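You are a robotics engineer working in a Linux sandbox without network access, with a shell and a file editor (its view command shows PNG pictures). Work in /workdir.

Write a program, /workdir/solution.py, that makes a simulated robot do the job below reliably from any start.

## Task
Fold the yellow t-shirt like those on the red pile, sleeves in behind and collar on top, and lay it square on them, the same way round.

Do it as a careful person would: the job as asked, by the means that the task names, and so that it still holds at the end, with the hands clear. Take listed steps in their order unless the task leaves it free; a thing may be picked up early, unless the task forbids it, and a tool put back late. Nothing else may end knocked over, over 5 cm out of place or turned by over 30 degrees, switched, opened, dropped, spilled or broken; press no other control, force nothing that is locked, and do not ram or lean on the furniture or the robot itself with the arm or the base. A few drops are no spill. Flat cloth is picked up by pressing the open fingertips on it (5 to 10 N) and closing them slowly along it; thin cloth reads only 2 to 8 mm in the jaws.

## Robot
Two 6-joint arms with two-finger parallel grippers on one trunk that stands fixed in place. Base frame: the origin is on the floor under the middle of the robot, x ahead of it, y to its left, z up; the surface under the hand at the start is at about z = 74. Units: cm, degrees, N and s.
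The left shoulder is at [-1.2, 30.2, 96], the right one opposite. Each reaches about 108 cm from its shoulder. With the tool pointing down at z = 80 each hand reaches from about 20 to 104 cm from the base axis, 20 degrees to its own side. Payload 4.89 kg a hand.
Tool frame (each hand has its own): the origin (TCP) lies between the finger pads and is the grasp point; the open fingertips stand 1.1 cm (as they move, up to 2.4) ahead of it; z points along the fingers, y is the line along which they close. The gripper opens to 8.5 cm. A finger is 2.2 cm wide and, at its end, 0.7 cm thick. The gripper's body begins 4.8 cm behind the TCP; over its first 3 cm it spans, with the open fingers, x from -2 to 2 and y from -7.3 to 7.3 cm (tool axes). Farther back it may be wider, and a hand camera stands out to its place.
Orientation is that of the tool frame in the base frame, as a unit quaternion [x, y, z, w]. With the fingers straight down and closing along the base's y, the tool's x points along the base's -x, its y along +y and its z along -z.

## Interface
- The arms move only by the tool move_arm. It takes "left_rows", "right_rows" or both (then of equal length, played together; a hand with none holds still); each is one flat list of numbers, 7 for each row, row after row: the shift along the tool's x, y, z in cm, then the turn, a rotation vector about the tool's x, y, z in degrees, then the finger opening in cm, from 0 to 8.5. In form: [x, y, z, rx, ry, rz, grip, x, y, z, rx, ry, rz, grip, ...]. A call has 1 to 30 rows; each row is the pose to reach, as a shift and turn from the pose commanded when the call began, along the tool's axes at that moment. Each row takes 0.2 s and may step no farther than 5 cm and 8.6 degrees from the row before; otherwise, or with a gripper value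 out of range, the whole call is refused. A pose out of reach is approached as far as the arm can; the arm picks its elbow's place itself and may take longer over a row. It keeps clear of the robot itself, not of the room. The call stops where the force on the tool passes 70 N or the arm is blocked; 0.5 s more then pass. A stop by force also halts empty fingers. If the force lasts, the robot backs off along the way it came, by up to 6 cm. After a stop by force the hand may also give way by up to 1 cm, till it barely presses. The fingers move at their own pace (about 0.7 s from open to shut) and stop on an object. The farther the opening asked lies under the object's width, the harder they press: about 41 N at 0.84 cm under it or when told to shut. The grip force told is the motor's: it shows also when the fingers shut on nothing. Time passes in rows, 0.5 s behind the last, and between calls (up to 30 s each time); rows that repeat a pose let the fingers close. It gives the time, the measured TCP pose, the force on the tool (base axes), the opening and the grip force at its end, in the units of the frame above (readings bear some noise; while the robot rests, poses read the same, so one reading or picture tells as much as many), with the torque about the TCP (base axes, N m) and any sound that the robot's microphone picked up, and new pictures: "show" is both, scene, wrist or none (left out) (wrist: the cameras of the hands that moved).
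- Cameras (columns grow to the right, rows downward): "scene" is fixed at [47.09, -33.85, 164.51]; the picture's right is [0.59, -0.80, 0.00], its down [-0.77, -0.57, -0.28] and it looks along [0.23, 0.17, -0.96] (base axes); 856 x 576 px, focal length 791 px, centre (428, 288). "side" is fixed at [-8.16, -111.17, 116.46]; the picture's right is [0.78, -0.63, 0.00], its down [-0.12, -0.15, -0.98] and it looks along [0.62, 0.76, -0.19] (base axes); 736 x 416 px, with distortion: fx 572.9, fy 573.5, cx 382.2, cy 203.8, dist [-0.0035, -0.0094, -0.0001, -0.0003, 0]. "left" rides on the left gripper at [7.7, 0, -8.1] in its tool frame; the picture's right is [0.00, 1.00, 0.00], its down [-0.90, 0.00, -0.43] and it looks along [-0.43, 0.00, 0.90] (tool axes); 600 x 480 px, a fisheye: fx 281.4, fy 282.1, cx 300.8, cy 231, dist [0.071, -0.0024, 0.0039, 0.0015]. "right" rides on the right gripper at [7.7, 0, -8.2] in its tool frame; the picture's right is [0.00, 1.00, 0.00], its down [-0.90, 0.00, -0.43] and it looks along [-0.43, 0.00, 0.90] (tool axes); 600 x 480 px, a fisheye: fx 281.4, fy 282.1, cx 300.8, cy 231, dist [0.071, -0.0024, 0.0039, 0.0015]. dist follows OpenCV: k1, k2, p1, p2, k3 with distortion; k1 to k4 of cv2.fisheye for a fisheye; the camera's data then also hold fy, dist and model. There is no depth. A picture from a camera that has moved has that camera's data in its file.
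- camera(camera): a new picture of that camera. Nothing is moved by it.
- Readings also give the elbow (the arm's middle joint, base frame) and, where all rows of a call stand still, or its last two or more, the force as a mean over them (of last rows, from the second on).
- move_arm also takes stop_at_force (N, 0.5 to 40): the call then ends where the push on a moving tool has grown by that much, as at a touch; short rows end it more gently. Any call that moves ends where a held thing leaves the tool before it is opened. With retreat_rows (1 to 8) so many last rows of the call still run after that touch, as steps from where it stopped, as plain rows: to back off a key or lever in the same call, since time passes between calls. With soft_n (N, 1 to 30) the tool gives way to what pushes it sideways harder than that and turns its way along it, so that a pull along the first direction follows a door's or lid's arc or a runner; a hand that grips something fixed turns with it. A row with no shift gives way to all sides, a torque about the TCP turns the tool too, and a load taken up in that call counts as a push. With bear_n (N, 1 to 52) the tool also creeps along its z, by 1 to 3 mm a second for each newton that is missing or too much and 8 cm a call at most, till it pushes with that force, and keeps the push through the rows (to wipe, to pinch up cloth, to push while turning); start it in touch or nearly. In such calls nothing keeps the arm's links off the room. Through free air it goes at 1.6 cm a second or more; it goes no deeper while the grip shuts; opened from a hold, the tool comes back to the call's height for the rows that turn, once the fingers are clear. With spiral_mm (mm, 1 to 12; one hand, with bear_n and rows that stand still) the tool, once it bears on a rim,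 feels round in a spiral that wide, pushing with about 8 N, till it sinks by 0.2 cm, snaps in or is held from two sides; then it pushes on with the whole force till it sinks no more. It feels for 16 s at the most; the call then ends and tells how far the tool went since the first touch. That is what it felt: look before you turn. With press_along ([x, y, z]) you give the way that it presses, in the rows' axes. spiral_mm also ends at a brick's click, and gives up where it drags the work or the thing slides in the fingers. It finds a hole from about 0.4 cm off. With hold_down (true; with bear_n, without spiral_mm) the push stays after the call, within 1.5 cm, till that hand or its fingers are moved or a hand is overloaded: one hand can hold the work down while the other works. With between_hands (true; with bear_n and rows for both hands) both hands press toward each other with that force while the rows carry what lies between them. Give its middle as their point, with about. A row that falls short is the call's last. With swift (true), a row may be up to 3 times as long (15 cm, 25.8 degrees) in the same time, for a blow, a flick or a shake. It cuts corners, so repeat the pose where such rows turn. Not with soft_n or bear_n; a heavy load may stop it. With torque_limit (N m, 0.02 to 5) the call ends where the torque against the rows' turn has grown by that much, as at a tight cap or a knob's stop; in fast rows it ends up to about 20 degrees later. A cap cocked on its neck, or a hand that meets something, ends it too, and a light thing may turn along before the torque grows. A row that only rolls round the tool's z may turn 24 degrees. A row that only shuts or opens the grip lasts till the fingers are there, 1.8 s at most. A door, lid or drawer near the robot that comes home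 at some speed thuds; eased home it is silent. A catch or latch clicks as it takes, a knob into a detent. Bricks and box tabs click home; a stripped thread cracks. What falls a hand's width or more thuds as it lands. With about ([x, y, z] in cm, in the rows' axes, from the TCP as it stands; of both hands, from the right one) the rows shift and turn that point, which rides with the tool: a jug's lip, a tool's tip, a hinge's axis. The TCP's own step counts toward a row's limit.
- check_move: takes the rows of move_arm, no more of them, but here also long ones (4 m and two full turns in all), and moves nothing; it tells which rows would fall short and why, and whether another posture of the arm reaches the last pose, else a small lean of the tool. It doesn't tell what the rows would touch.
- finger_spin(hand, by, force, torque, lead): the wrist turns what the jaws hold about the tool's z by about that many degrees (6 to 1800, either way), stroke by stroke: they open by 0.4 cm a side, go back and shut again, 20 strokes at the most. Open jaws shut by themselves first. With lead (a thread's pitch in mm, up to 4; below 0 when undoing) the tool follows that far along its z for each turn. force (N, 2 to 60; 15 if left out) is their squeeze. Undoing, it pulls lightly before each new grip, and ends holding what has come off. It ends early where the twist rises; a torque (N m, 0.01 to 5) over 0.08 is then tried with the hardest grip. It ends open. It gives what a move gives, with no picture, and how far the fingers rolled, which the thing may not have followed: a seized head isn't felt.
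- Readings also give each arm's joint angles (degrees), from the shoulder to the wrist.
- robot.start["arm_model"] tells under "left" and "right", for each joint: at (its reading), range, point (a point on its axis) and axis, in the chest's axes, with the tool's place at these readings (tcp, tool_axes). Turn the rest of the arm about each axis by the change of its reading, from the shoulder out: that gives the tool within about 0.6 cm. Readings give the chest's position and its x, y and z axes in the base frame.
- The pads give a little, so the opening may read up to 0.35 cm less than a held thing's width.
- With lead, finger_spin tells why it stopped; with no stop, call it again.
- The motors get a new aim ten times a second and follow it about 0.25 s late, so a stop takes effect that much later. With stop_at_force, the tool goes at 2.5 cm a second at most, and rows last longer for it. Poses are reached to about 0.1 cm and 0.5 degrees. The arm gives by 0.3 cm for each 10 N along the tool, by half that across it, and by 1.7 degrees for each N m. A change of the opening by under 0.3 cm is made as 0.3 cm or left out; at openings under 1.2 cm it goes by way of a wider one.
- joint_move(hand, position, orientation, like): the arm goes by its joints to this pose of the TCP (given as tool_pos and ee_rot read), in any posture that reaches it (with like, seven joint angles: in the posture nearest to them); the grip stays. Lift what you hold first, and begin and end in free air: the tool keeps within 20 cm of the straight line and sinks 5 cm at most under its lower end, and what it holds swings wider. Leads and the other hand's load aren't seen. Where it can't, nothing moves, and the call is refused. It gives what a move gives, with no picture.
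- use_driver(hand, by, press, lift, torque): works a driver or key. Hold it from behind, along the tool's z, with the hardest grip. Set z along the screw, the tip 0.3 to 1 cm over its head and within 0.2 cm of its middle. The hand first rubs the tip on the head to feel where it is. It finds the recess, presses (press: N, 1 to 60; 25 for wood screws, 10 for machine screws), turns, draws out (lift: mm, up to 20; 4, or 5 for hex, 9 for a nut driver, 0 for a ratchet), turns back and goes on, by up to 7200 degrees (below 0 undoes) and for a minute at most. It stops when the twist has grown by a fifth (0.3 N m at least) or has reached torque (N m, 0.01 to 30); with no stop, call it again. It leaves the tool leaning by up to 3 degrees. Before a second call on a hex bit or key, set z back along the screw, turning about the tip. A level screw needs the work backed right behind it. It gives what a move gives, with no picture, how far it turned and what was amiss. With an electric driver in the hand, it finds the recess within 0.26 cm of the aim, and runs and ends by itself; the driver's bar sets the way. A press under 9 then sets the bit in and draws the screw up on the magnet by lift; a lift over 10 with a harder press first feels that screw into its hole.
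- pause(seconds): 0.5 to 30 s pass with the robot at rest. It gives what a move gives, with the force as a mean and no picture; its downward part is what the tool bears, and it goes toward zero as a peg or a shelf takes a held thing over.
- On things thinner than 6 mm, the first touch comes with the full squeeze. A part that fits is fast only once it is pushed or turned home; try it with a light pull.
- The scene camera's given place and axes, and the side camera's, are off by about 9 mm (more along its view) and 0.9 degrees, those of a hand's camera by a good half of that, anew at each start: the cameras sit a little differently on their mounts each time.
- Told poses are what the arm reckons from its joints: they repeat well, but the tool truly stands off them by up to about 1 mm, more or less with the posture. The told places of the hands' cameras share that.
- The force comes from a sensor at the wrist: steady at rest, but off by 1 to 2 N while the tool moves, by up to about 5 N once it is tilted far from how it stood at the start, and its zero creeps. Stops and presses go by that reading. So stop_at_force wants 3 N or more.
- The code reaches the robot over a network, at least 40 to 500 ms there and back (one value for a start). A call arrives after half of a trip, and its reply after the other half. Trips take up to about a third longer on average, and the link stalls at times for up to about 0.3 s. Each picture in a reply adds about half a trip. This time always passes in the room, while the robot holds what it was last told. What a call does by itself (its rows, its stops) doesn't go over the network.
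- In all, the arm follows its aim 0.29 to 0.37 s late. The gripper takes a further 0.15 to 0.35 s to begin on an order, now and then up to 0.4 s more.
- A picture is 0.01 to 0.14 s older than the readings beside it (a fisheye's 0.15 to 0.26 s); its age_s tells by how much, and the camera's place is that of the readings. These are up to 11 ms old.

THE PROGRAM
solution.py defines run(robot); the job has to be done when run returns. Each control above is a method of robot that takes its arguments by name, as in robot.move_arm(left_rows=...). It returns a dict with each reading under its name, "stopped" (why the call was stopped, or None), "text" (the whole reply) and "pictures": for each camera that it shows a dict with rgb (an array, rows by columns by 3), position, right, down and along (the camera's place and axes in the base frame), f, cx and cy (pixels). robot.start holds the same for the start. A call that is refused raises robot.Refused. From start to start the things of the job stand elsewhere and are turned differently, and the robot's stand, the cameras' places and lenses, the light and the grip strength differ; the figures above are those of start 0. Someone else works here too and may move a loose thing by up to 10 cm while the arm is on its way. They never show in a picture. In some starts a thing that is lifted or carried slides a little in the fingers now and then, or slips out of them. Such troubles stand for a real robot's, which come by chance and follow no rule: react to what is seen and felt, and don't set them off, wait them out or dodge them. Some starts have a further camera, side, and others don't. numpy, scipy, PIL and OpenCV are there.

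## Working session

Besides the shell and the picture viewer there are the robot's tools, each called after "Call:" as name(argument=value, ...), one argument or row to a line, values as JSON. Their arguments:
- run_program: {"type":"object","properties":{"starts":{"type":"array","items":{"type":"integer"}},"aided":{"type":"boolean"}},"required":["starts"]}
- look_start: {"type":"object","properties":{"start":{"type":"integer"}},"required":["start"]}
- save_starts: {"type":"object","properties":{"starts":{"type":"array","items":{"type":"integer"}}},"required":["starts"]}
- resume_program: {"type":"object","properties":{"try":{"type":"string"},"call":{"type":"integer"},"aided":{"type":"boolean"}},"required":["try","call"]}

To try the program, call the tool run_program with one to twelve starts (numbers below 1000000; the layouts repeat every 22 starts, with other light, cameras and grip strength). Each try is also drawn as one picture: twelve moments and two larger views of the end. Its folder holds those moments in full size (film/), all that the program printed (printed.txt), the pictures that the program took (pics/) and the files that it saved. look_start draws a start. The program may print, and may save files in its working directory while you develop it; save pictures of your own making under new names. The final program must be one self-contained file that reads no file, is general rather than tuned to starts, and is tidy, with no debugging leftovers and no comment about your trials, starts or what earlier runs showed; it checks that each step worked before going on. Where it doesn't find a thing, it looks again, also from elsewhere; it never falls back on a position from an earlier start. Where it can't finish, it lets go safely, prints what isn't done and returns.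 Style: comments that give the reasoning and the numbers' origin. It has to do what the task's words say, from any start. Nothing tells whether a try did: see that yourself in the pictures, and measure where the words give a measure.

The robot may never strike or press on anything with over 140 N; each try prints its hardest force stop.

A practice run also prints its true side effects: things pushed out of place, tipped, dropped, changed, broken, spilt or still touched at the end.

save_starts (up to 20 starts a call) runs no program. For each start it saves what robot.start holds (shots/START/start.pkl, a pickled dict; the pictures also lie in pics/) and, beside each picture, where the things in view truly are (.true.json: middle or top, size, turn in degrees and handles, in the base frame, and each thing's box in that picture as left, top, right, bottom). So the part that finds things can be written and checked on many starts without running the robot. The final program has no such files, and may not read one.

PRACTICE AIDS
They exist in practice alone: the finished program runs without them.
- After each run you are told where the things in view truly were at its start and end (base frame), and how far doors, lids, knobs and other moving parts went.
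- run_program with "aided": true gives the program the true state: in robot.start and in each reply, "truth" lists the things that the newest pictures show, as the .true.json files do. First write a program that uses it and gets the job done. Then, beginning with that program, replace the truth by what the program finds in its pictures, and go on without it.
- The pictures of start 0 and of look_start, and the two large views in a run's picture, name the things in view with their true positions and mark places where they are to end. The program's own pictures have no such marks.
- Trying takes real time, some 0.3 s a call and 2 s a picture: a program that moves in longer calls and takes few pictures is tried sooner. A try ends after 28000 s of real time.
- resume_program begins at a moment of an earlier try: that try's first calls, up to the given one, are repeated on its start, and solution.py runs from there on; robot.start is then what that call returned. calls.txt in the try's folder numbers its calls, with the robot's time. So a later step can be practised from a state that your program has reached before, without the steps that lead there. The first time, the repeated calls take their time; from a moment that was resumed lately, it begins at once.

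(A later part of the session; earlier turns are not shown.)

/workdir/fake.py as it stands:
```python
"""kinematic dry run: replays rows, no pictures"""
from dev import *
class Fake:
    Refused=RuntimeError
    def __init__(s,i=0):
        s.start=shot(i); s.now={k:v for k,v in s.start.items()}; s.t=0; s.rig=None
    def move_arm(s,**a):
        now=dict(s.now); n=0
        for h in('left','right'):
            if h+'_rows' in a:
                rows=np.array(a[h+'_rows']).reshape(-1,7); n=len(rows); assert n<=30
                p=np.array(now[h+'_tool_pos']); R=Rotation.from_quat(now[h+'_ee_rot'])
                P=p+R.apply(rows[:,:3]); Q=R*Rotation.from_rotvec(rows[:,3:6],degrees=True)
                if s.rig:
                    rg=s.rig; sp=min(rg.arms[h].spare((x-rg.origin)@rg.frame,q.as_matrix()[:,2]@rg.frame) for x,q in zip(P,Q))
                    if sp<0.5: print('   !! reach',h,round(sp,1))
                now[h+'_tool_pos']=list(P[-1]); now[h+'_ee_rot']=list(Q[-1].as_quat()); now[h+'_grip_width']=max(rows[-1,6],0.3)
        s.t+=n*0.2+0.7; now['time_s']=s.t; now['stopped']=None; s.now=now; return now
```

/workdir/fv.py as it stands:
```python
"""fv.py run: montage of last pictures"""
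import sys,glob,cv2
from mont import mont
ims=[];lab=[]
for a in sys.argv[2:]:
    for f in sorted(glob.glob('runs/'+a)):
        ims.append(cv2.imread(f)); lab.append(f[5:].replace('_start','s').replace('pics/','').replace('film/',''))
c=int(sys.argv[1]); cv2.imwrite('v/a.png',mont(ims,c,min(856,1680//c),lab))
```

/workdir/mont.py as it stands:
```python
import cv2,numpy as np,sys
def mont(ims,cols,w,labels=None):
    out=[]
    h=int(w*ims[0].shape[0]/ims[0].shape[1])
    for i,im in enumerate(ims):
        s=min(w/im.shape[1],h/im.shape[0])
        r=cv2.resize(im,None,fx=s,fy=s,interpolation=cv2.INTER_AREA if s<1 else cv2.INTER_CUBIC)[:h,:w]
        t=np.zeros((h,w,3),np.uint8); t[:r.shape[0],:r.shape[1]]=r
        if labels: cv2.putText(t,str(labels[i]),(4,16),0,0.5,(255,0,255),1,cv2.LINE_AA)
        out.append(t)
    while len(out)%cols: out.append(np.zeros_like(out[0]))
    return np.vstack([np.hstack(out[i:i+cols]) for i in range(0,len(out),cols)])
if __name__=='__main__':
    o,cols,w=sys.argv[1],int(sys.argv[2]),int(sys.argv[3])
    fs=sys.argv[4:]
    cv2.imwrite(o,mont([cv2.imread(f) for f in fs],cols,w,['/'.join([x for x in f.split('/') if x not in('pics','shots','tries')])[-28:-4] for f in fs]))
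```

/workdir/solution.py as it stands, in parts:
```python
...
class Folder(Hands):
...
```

View /workdir/v/a.png

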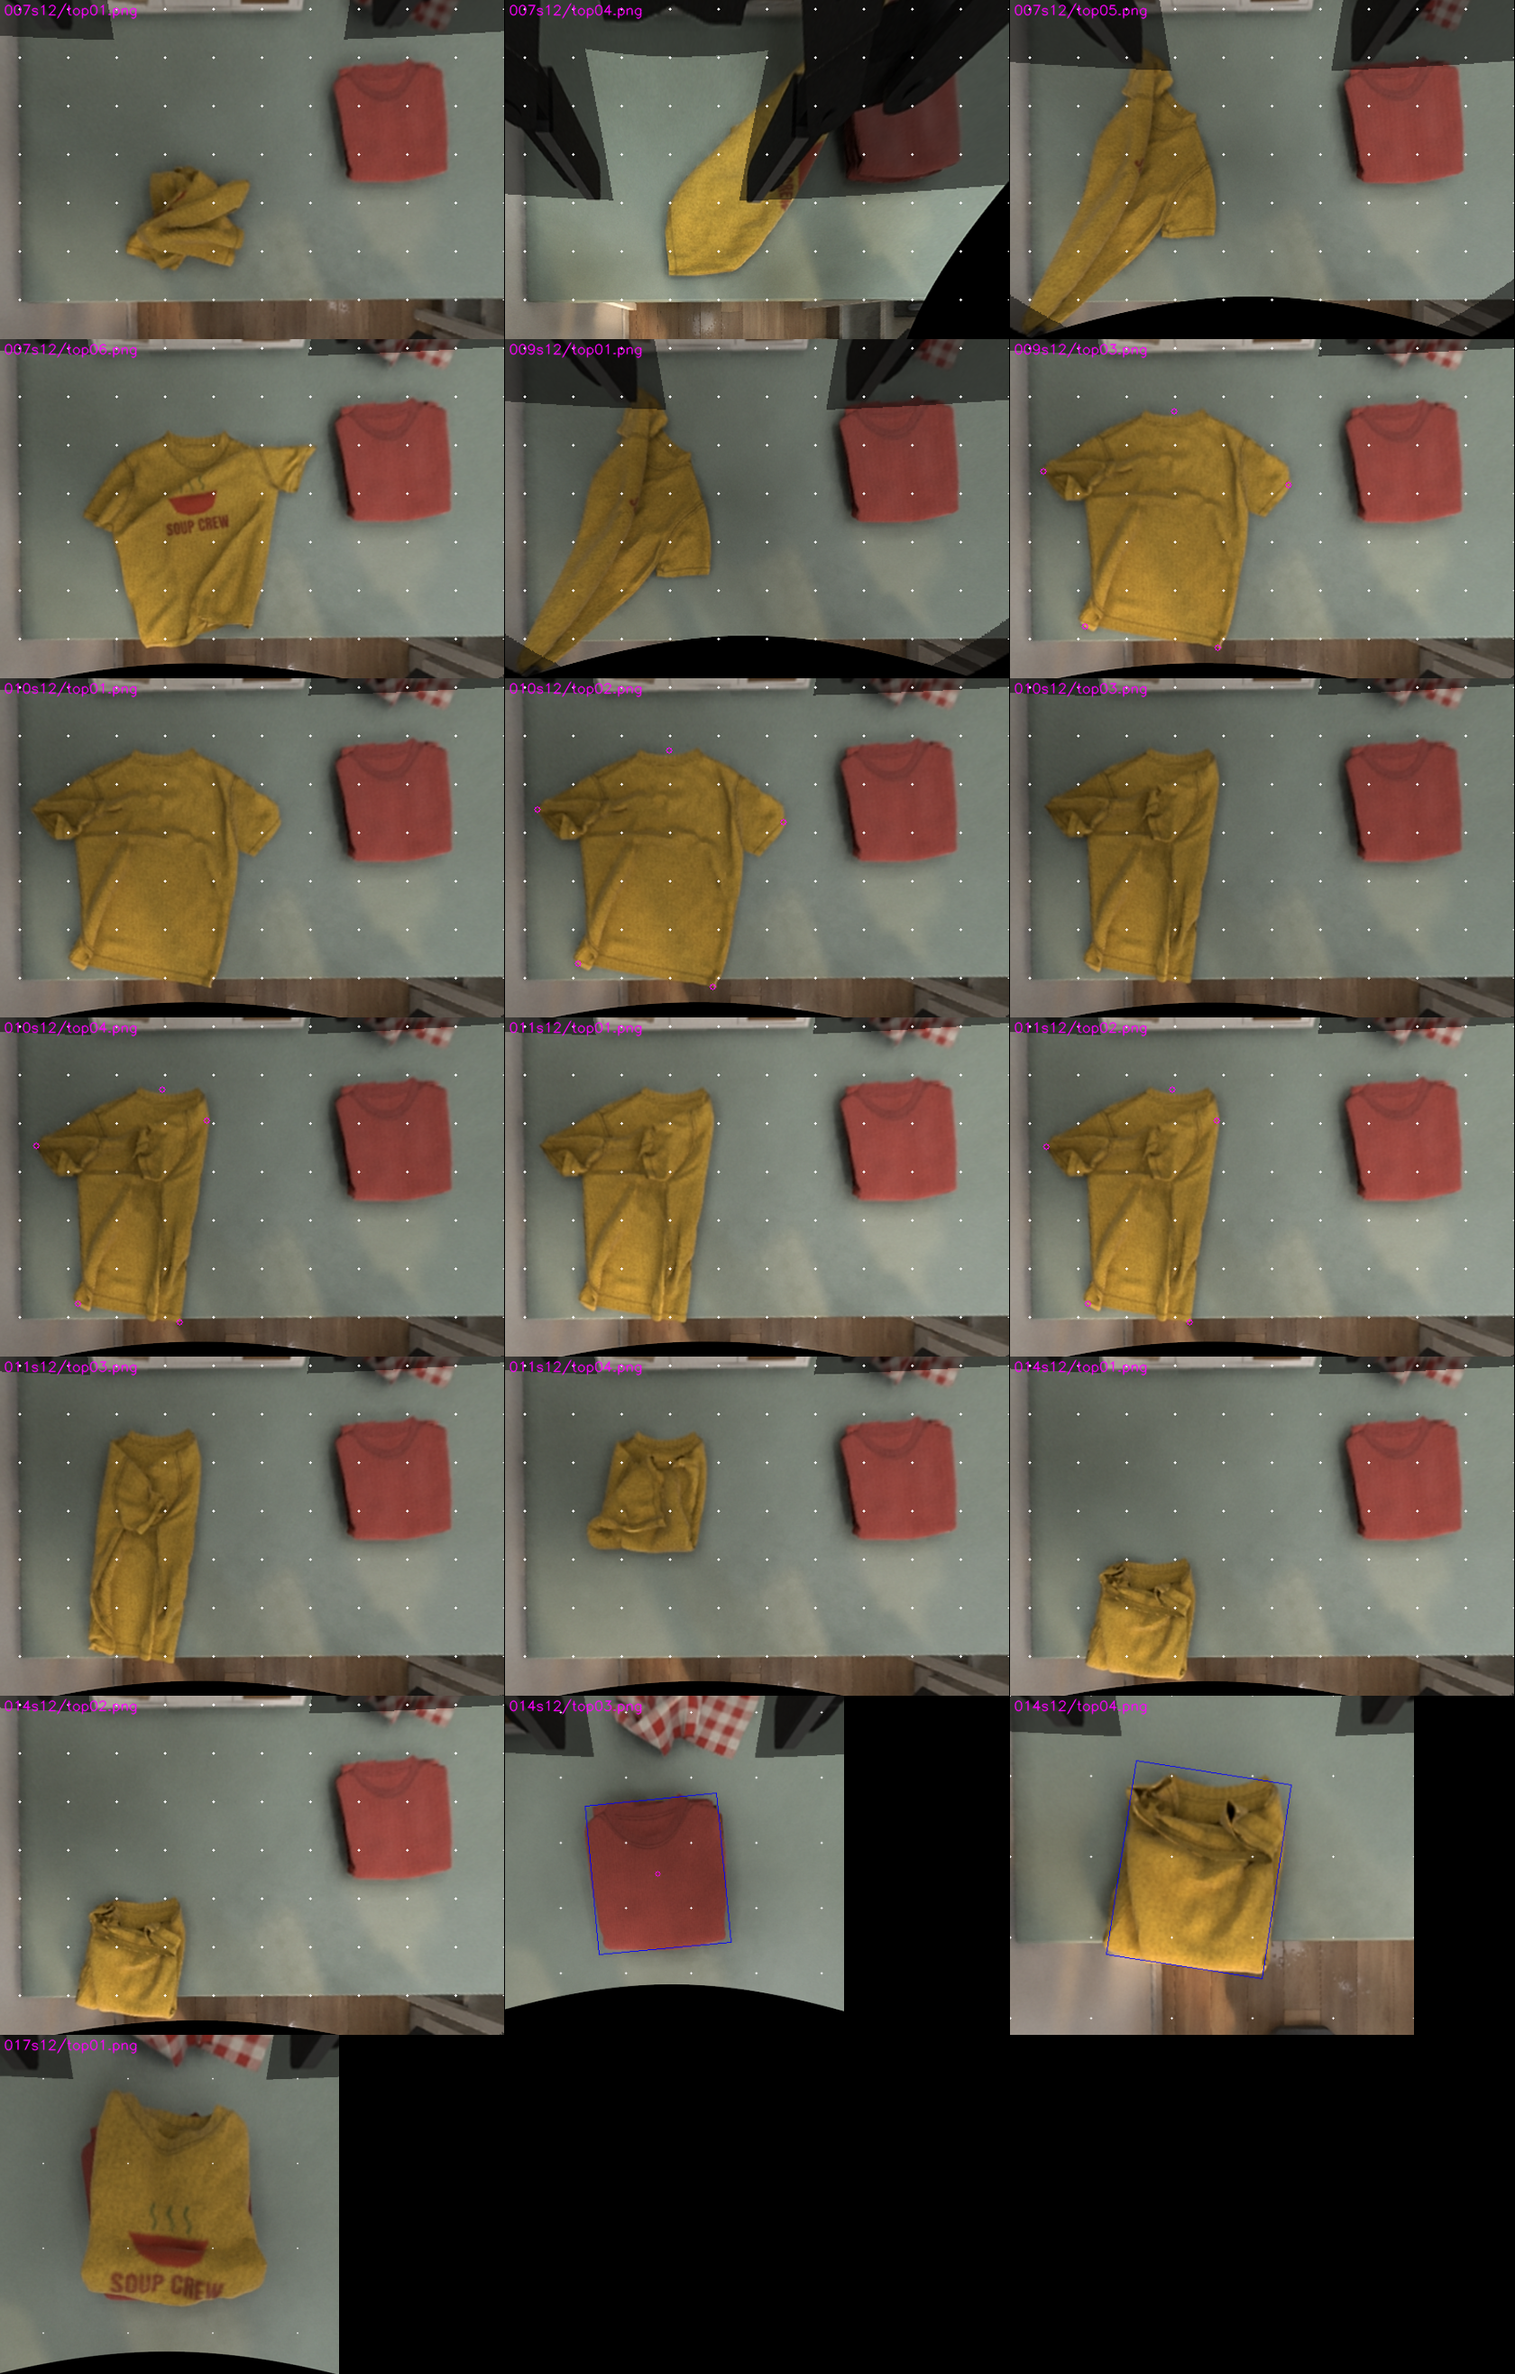

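```bash
cd /workdir; cat t9.py; echo ------; cat t10.py; echo -----; ls runs/005_start0/pics runs/006_start0/pics runs/007_start0/pics; tail -20 runs/018_start12/solution.py; cat runs/019_start12/log.txt | cut -c1-330 | tail -22; python3 -c "
from fake import *
r=Fake(12); f=Folder(r); a=f.rig.right; print(a.upper,a.fore,a.hand,a.link,a.offset,a.base, f.rig.left.base)"
```

```text
from dev import *
#:(v if k!='own_corners' else '') for k,v in things(3)['folded red t-shirt'].items()})
#(3).keys())
rows=[]
for i in range(22):
    fs=sorted(glob.glob(f'runs/006_start{i}/pics/001_right.png'))
    if not fs: continue
    c,al=find_table(Picture(loadcam(fs[0]),np.zeros(3),np.eye(3)),74); o=at(c,74); F=np.column_stack([at(al,0),at(left_of(al),0),UP]); s=shot(i)
    np.savez(f'runs/006_start{i}/frame.npz',o=o,f=F)
    class R: start=s
    rig=Rig(R); rig.set_frame(o,F)
    T=things(i); out=[i,rig.left.base[:2],rig.right.base[:2],round(angle_of(F[:2,0]))]
    for n in ('yellow t-shirt','folded red t-shirt','checked napkin'):
        if n in T: out+=[n[:3],((np.array(T[n]['centre'])-o)@F)[:2]]
    if 'folded red t-shirt' in T:
        t=T['folded red t-shirt']; a=[v for k,v in t.items() if 'turn' in k or 'yaw' in k][0]-angle_of(F[:2,0]); c=((np.array(t['centre'])-o)@F)[:2]
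        ax=heading(a+90); P=np.array([c+ax*y*12.2-left_of(ax)*x*10.7 for x,y in((-1,-1),(-1,1))])
        out+=['turn',round(a),P.ravel()]
    print(*out, rig.tcp('left'),rig.tcp('right'))
------
from dev import *
v=runview('009_start12','033_right',(-2,-6),(62,54),0.3,10)
ring=resample(v.outline(v.shirt()))
ax=heading(83.5); o=np.array([25.0,0.2])
L=(ring-o)@np.column_stack([-left_of(ax),ax])
im=np.full((900,1000,3),255,np.uint8)
def px(p): return np.c_[500+p[:,0]*16,850-p[:,1]*16].astype(np.int32)
for x in range(-30,31,5): cv2.line(im,(500+x*16,0),(500+x*16,900),(220,220,220)); cv2.putText(im,str(x),(495+x*16,895),0,.4,0)
for y in range(0,51,5): cv2.line(im,(0,850-y*16),(1000,850-y*16),(220,220,220)); cv2.putText(im,str(y),(0,850-y*16),0,.4,0)
cv2.polylines(im,[px(L)],True,(0,0,255),1); cv2.polylines(im,[px(L*[-1,1])],True,(255,0,0),1)
cv2.imwrite('v/a.png',im)
def tri(first,second,point,half,mode):
    n=int(half/0.1); patch=np.dstack([*np.meshgrid(*[np.arange(-n,n+1)*0.1]*2),np.zeros((2*n+1,)*2)])
    ims=[]
    for p in (first,second):
        l=np.log(cv2.GaussianBlur(p.rgb.astype(np.float32),(0,0),1.0)+2); ims.append(l[...,2]-l[...,1])
    best=(np.inf,0)
    for z in np.arange(-0.5,9,0.1):
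        c=at(point,0)+(first.place-at(point,0))*z/first.place[2]
        a,b=(cv2.remap(i,p.pixels(c+patch).astype(np.float32),None,cv2.INTER_LINEAR) for i,p in zip(ims,(first,second)))
        cost=(a-b).var()
        if cost<best[0]: best=(cost,z)
    return round(best[1],1)
import re
for run in ('007_start0','007_start12','007_start23'):
    fr=np.load(f'runs/{run}/frame.npz'); fs=sorted(glob.glob(f'runs/{run}/pics/*_right.png'))[2:]
    tips=[l for l in open(f'runs/{run}/log.txt') if l.startswith('tip')]
    for k,l in enumerate(tips):
        p=np.array([float(x) for x in re.findall(r'[-\d.]+',l)][:2])
        a,b=[Picture(loadcam(f),fr['o'],fr['f']) for f in fs[2*k:2*k+2]]
        view=TopView(a,p-14,p+14,0,8); t=min(find_tips(view.outline(view.shirt()),least=35),key=lambda t:norm(t.place-p))
        print(run,p,[tri(a,b,t.place,h,0) for h in (0.6,1.0,1.6,2.2)])
-----
runs/005_start0/pics:
000_left.json
000_left.png
000_right.json
000_right.png
000_scene.json
000_scene.png
000_side.json
000_side.png
001_left.json
001_left.png
001_right.json
001_right.png
004_right.json
004_right.png
005_left.json
005_left.png
008_left.json
008_left.png
009_left.json
009_left.png
011_left.json
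011_left.png
012_left.json
012_left.png
012_right.json
012_right.png
012_scene.json
012_scene.png
013_side.json
013_side.png
014_left.json
014_left.png
014_right.json
014_right.png
014_scene.json
014_scene.png
015_left.json
015_left.png
015_right.json
015_right.png
015_scene.json
015_scene.png
016_side.json
016_side.png

runs/006_start0/pics:
000_left.json
000_left.png
000_right.json
000_right.png
000_scene.json
000_scene.png
000_side.json
000_side.png
001_right.json
001_right.png
002_right.json
002_right.png
004_left.json
004_left.png
004_right.json
004_right.png
005_right.json
005_right.png
007_right.json
007_right.png

runs/007_start0/pics:
000_left.json
000_left.png
000_right.json
000_right.png
000_scene.json
000_scene.png
000_side.json
000_side.png
001_right.json
001_right.png
002_left.json
002_left.png
002_right.json
002_right.png
004_right.json
004_right.png
005_left.json
005_left.png
005_right.json
005_right.png
007_right.json
007_right.png
008_left.json
008_left.png
008_right.json
008_right.png
010_right.json
010_right.png
017_left.json
017_left.png
017_right.json
017_right.png
022_left.json
022_left.png
022_right.json
022_right.png
026_left.json
026_left.png
026_right.json
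026_right.png
            end = P.centre + ax * (24.3 / 2 - hang); here = f.tips("right")[:2]; start = end + ax * (hang + 3)
            path = [f.pose("right", (here + start) / 2, 4.1 + hang + 4, heading(90)), f.pose("right", start, 4.1 + hang + 2.5, side)]
            f.run(rig.plan().go(right=path, ease=5).wait(2), look=True)
            path = [f.clamp("right", end + ax * d * (hang + 3), 5.6 + z * hang, ax, t, side) for d, z, t in ((0.82, 0.84, 10), (0.55, 0.62, 26), (0.27, 0.33, 42), (0.0, 0.0, 50))]
            f.run(rig.plan().go(right=path, speed=14, ease=2), look=True)
            release(f,depth,50); top(f)
        else:
            R=12.0
            pivot=P.centre+(R+depth-12.15)*ax
            way=heading(0); fr=heading(90); s=np.array([22.0,pivot[1]])
            f.run(rig.plan().go(right=f.pose('right',s+3*way,hang+2,fr),ease=5).wait(1))
            path=[f.clamp('right',s+d*way,z,-way,t,fr) for d,z,t in ((7,15,10),(12,10,30),(17,5.5,50),(22,3.5,56),(30,3.5,58))]
            f.run(rig.plan().go(right=path,speed=16,ease=2),look=True)
            path=[f.clamp('right',np.array([u,pivot[1]]),z,-way,t,fr) for u,z,t in ((56,8,62),(66,8,62),(76,7,56),(pivot[0]+R,6.3,52))]
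            f.run(rig.plan().go(right=path,speed=14,ease=2),look=True)
            path=[f.clamp('right',pivot+R*heading(a),6.3,-heading(a),50,left_of(heading(a))) for a in np.linspace(-14,angle_of(-ax),6)]
            f.run(rig.plan().go(right=path,speed=14,ease=2),look=True)
            release(f,depth,50); top(f)
    except Trouble as e:
        print(e); log(e)
t177.9 rt214 rows14 l [ 29.5 -19.8  21.3] tilt72 roll-26 w8.48 F [1.  0.1 0.6] r [74.9 36.2 25.9] tilt0 roll8 w8.48 F [ 0.  -0.7 -0.8] 
   truth [70.8 46.6  4.2] [80.7 42.8  4.9] [72.3 32.2  5. ] [76.6 36.1  5.9] [76.  46.8  4.3] 0.23 84.3
t181.4 rt227 rows13 l [ 29.5 -19.8  21.3] tilt72 roll-26 w8.48 F [ 1.1 -0.3  0.7] r [71.8 25.6  3.4] tilt0 roll11 w8.55 F [ 0.  -1.1  4.2] 
   truth [70.8 46.6  4.2] [80.7 42.8  4.9] [72.3 32.2  5. ] [76.6 36.1  5.9] [76.  46.8  4.3] 0.23 83.2
t184.5 rt246 rows12 l [ 29.5 -19.8  21.3] tilt72 roll-26 w8.48 F [0.9 0.1 0.9] r [79.9 26.2  3.4] tilt0 roll20 w8.61 F [ 1.3 -2.1 10.4] 
   truth [70.7 46.5  4.2] [80.7 42.8  5. ] [72.4 32.1  5. ] [76.6 36.2  5.9] [76.  46.8  4.3] 0.24 83.3
t185.7 rt252 rows2 l [ 29.5 -19.8  21.3] tilt72 roll-26 w8.48 F [ 0.6 -0.3  0.7] r [79.7 26.   9.5] tilt0 roll21 w8.48 F [ 0.6  0.  -1.2] 
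   truth [70.8 46.6  4.2] [80.7 42.8  4.9] [72.4 32.1  5. ] [76.6 36.1  5.9] [76.  46.8  4.3] 0.24 83.1
t188.0 rt255 rows8 l [ 29.5 -19.8  21.3] tilt72 roll-26 w8.48 F [ 1.3 -0.1  0.9] r [74.9 36.3 26.1] tilt0 roll8 w8.48 F [ 0.1 -0.1 -1.2] 
   truth [70.8 46.6  4.2] [80.7 42.8  4.9] [72.4 32.1  5. ] [76.6 36.1  5.9] [76.  46.8  4.3] 0.24 83.1
100 -5 30 [25.1 19.7 17.  14.3 11.5  8.7  5.7  2.9  3.3  4.5  5.9  8.  10.5] right hand would fall short: row 5, 6, 7, 8, 9, 10, 11, 12, 13 (row 5: the arm would meet the robot's body; short by 0.3 cm and 6.0 degrees; no clear posture reaches the last pose from here; it does with the tool turned by [5.0, 24.0, -17.0] degrees abo
100 -5 35 [29.1 24.6 21.9 19.2 16.6 13.8 11.2  8.5  6.   4.   3.6  5.4  8. ] right hand would fall short: row 7, 8, 9, 10, 11, 12, 13 (row 7: the arm would meet the robot's body; short by 0.3 cm and 7.0 degrees; no clear posture reaches the last pose from here; it does with the tool turned by [-13.0, 11.0, -25.0] degrees about t
100 -5 40 [33.4 29.5 26.9 24.3 21.7 19.2 16.8 14.5 12.5 10.9 10.   9.8 10.6] right hand would fall short: row 9, 10, 11, 12, 13 (row 9: the arm would meet the robot's body; short by 0.3 cm and 7.0 degrees; no clear posture reaches the last pose from here; it does with the tool turned by [-7.0, 6.0, -12.0] degrees about the base 
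100 -5 45 [37.8 34.5 31.9 29.4 26.9 24.5 22.2 20.1 18.3 16.9 15.9 15.6 15.9] right hand would fall short: row 12, 13 (row 12: the arm would meet the robot's body; short by 0.1 cm and 3.0 degrees; no clear posture reaches the last pose from here; it does with the tool turned by [10.0, 11.0, 0.0] degrees about the base axes)
115 -35 30 [25.1 19.7 17.4 15.2 13.  10.8  8.8  7.1  5.9  5.7  6.5  8.1 10.1] right hand would fall short: row 5, 6, 7, 8, 9, 10, 11, 12, 13 (row 5: the arm would meet the robot's body; short by 0.2 cm and 4.0 degrees; no clear posture reaches the last pose from here; it does with the tool turned by [-12.0, -1.0, -9.0] degrees a
115 -35 35 [29.1 24.6 22.3 20.2 18.1 16.1 14.3 12.8 11.7 11.1 11.3 12.1 13.4] right hand would fall short: row 8, 9, 10, 11, 12, 13 (row 8: the arm would meet the robot's body; short by 0.3 cm and 7.0 degrees; another posture of the arm reaches the last pose)
115 -35 40 [33.4 29.5 27.3 25.2 23.2 21.3 19.6 18.2 17.1 16.5 16.3 16.7 17.6] right hand would fall short: row 13 (row 13: the arm would meet the robot's body; short by 0.1 cm and 3.0 degrees; no clear posture reaches the last pose from here; it does with the tool turned by [12.0, 8.0, 0.0] degrees about the base axes)
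115 -35 45 [37.8 34.5 32.4 30.3 28.4 26.5 24.9 23.5 22.4 21.7 21.4 21.5 22.1] every row is in reach
100 25 30 [25.1 19.7 17.4 15.1 12.9 10.7  8.7  7.2  6.4  6.4  7.   7.3  6.3] right hand would fall short: row 5, 6, 7, 8, 9, 10, 11, 12, 13 (row 5: the arm would meet the robot's body; short by 0.2 cm and 5.0 degrees; no clear posture reaches the last pose from here; it does with the tool turned by [17.0, -3.0, 25.0] degrees abo
100 25 35 [29.1 24.6 22.2 19.9 17.6 15.3 13.  10.8  8.7  6.8  5.2  3.9  3.3] right hand would fall short: row 7, 8, 9, 10, 11, 12, 13 (row 7: the arm would meet the robot's body; short by 0.2 cm and 4.0 degrees; no clear posture reaches the last pose from here; it does with the tool turned by [8.0, 9.0, 9.0] degrees about the ba
100 25 40 [33.4 29.5 27.2 24.9 22.6 20.4 18.1 16.  14.  12.1 10.5  9.1  8.1] right hand would fall short: row 9, 10, 11, 12, 13 (row 9: the arm would meet the robot's body; short by 0.1 cm and 3.0 degrees; another posture of the arm reaches the last pose)
100 25 45 [37.8 34.5 32.2 29.9 27.7 25.5 23.4 21.4 19.5 17.8 16.4 15.4 14.7] every row is in reach
42.50228671785702 39.206441794640895 24.206659776705454 9.99967282158348 13.394713071000847 [  6.02 -42.01  96.  ] [ 5.98 41.99 96.  ]
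```

```bash
cd /workdir; python3 fv.py 4 '017_start12/top*.png' '018_start12/top*.png' '019_start12/top*.png' '016_start12/top*.png'
```

```text
(no output)
```

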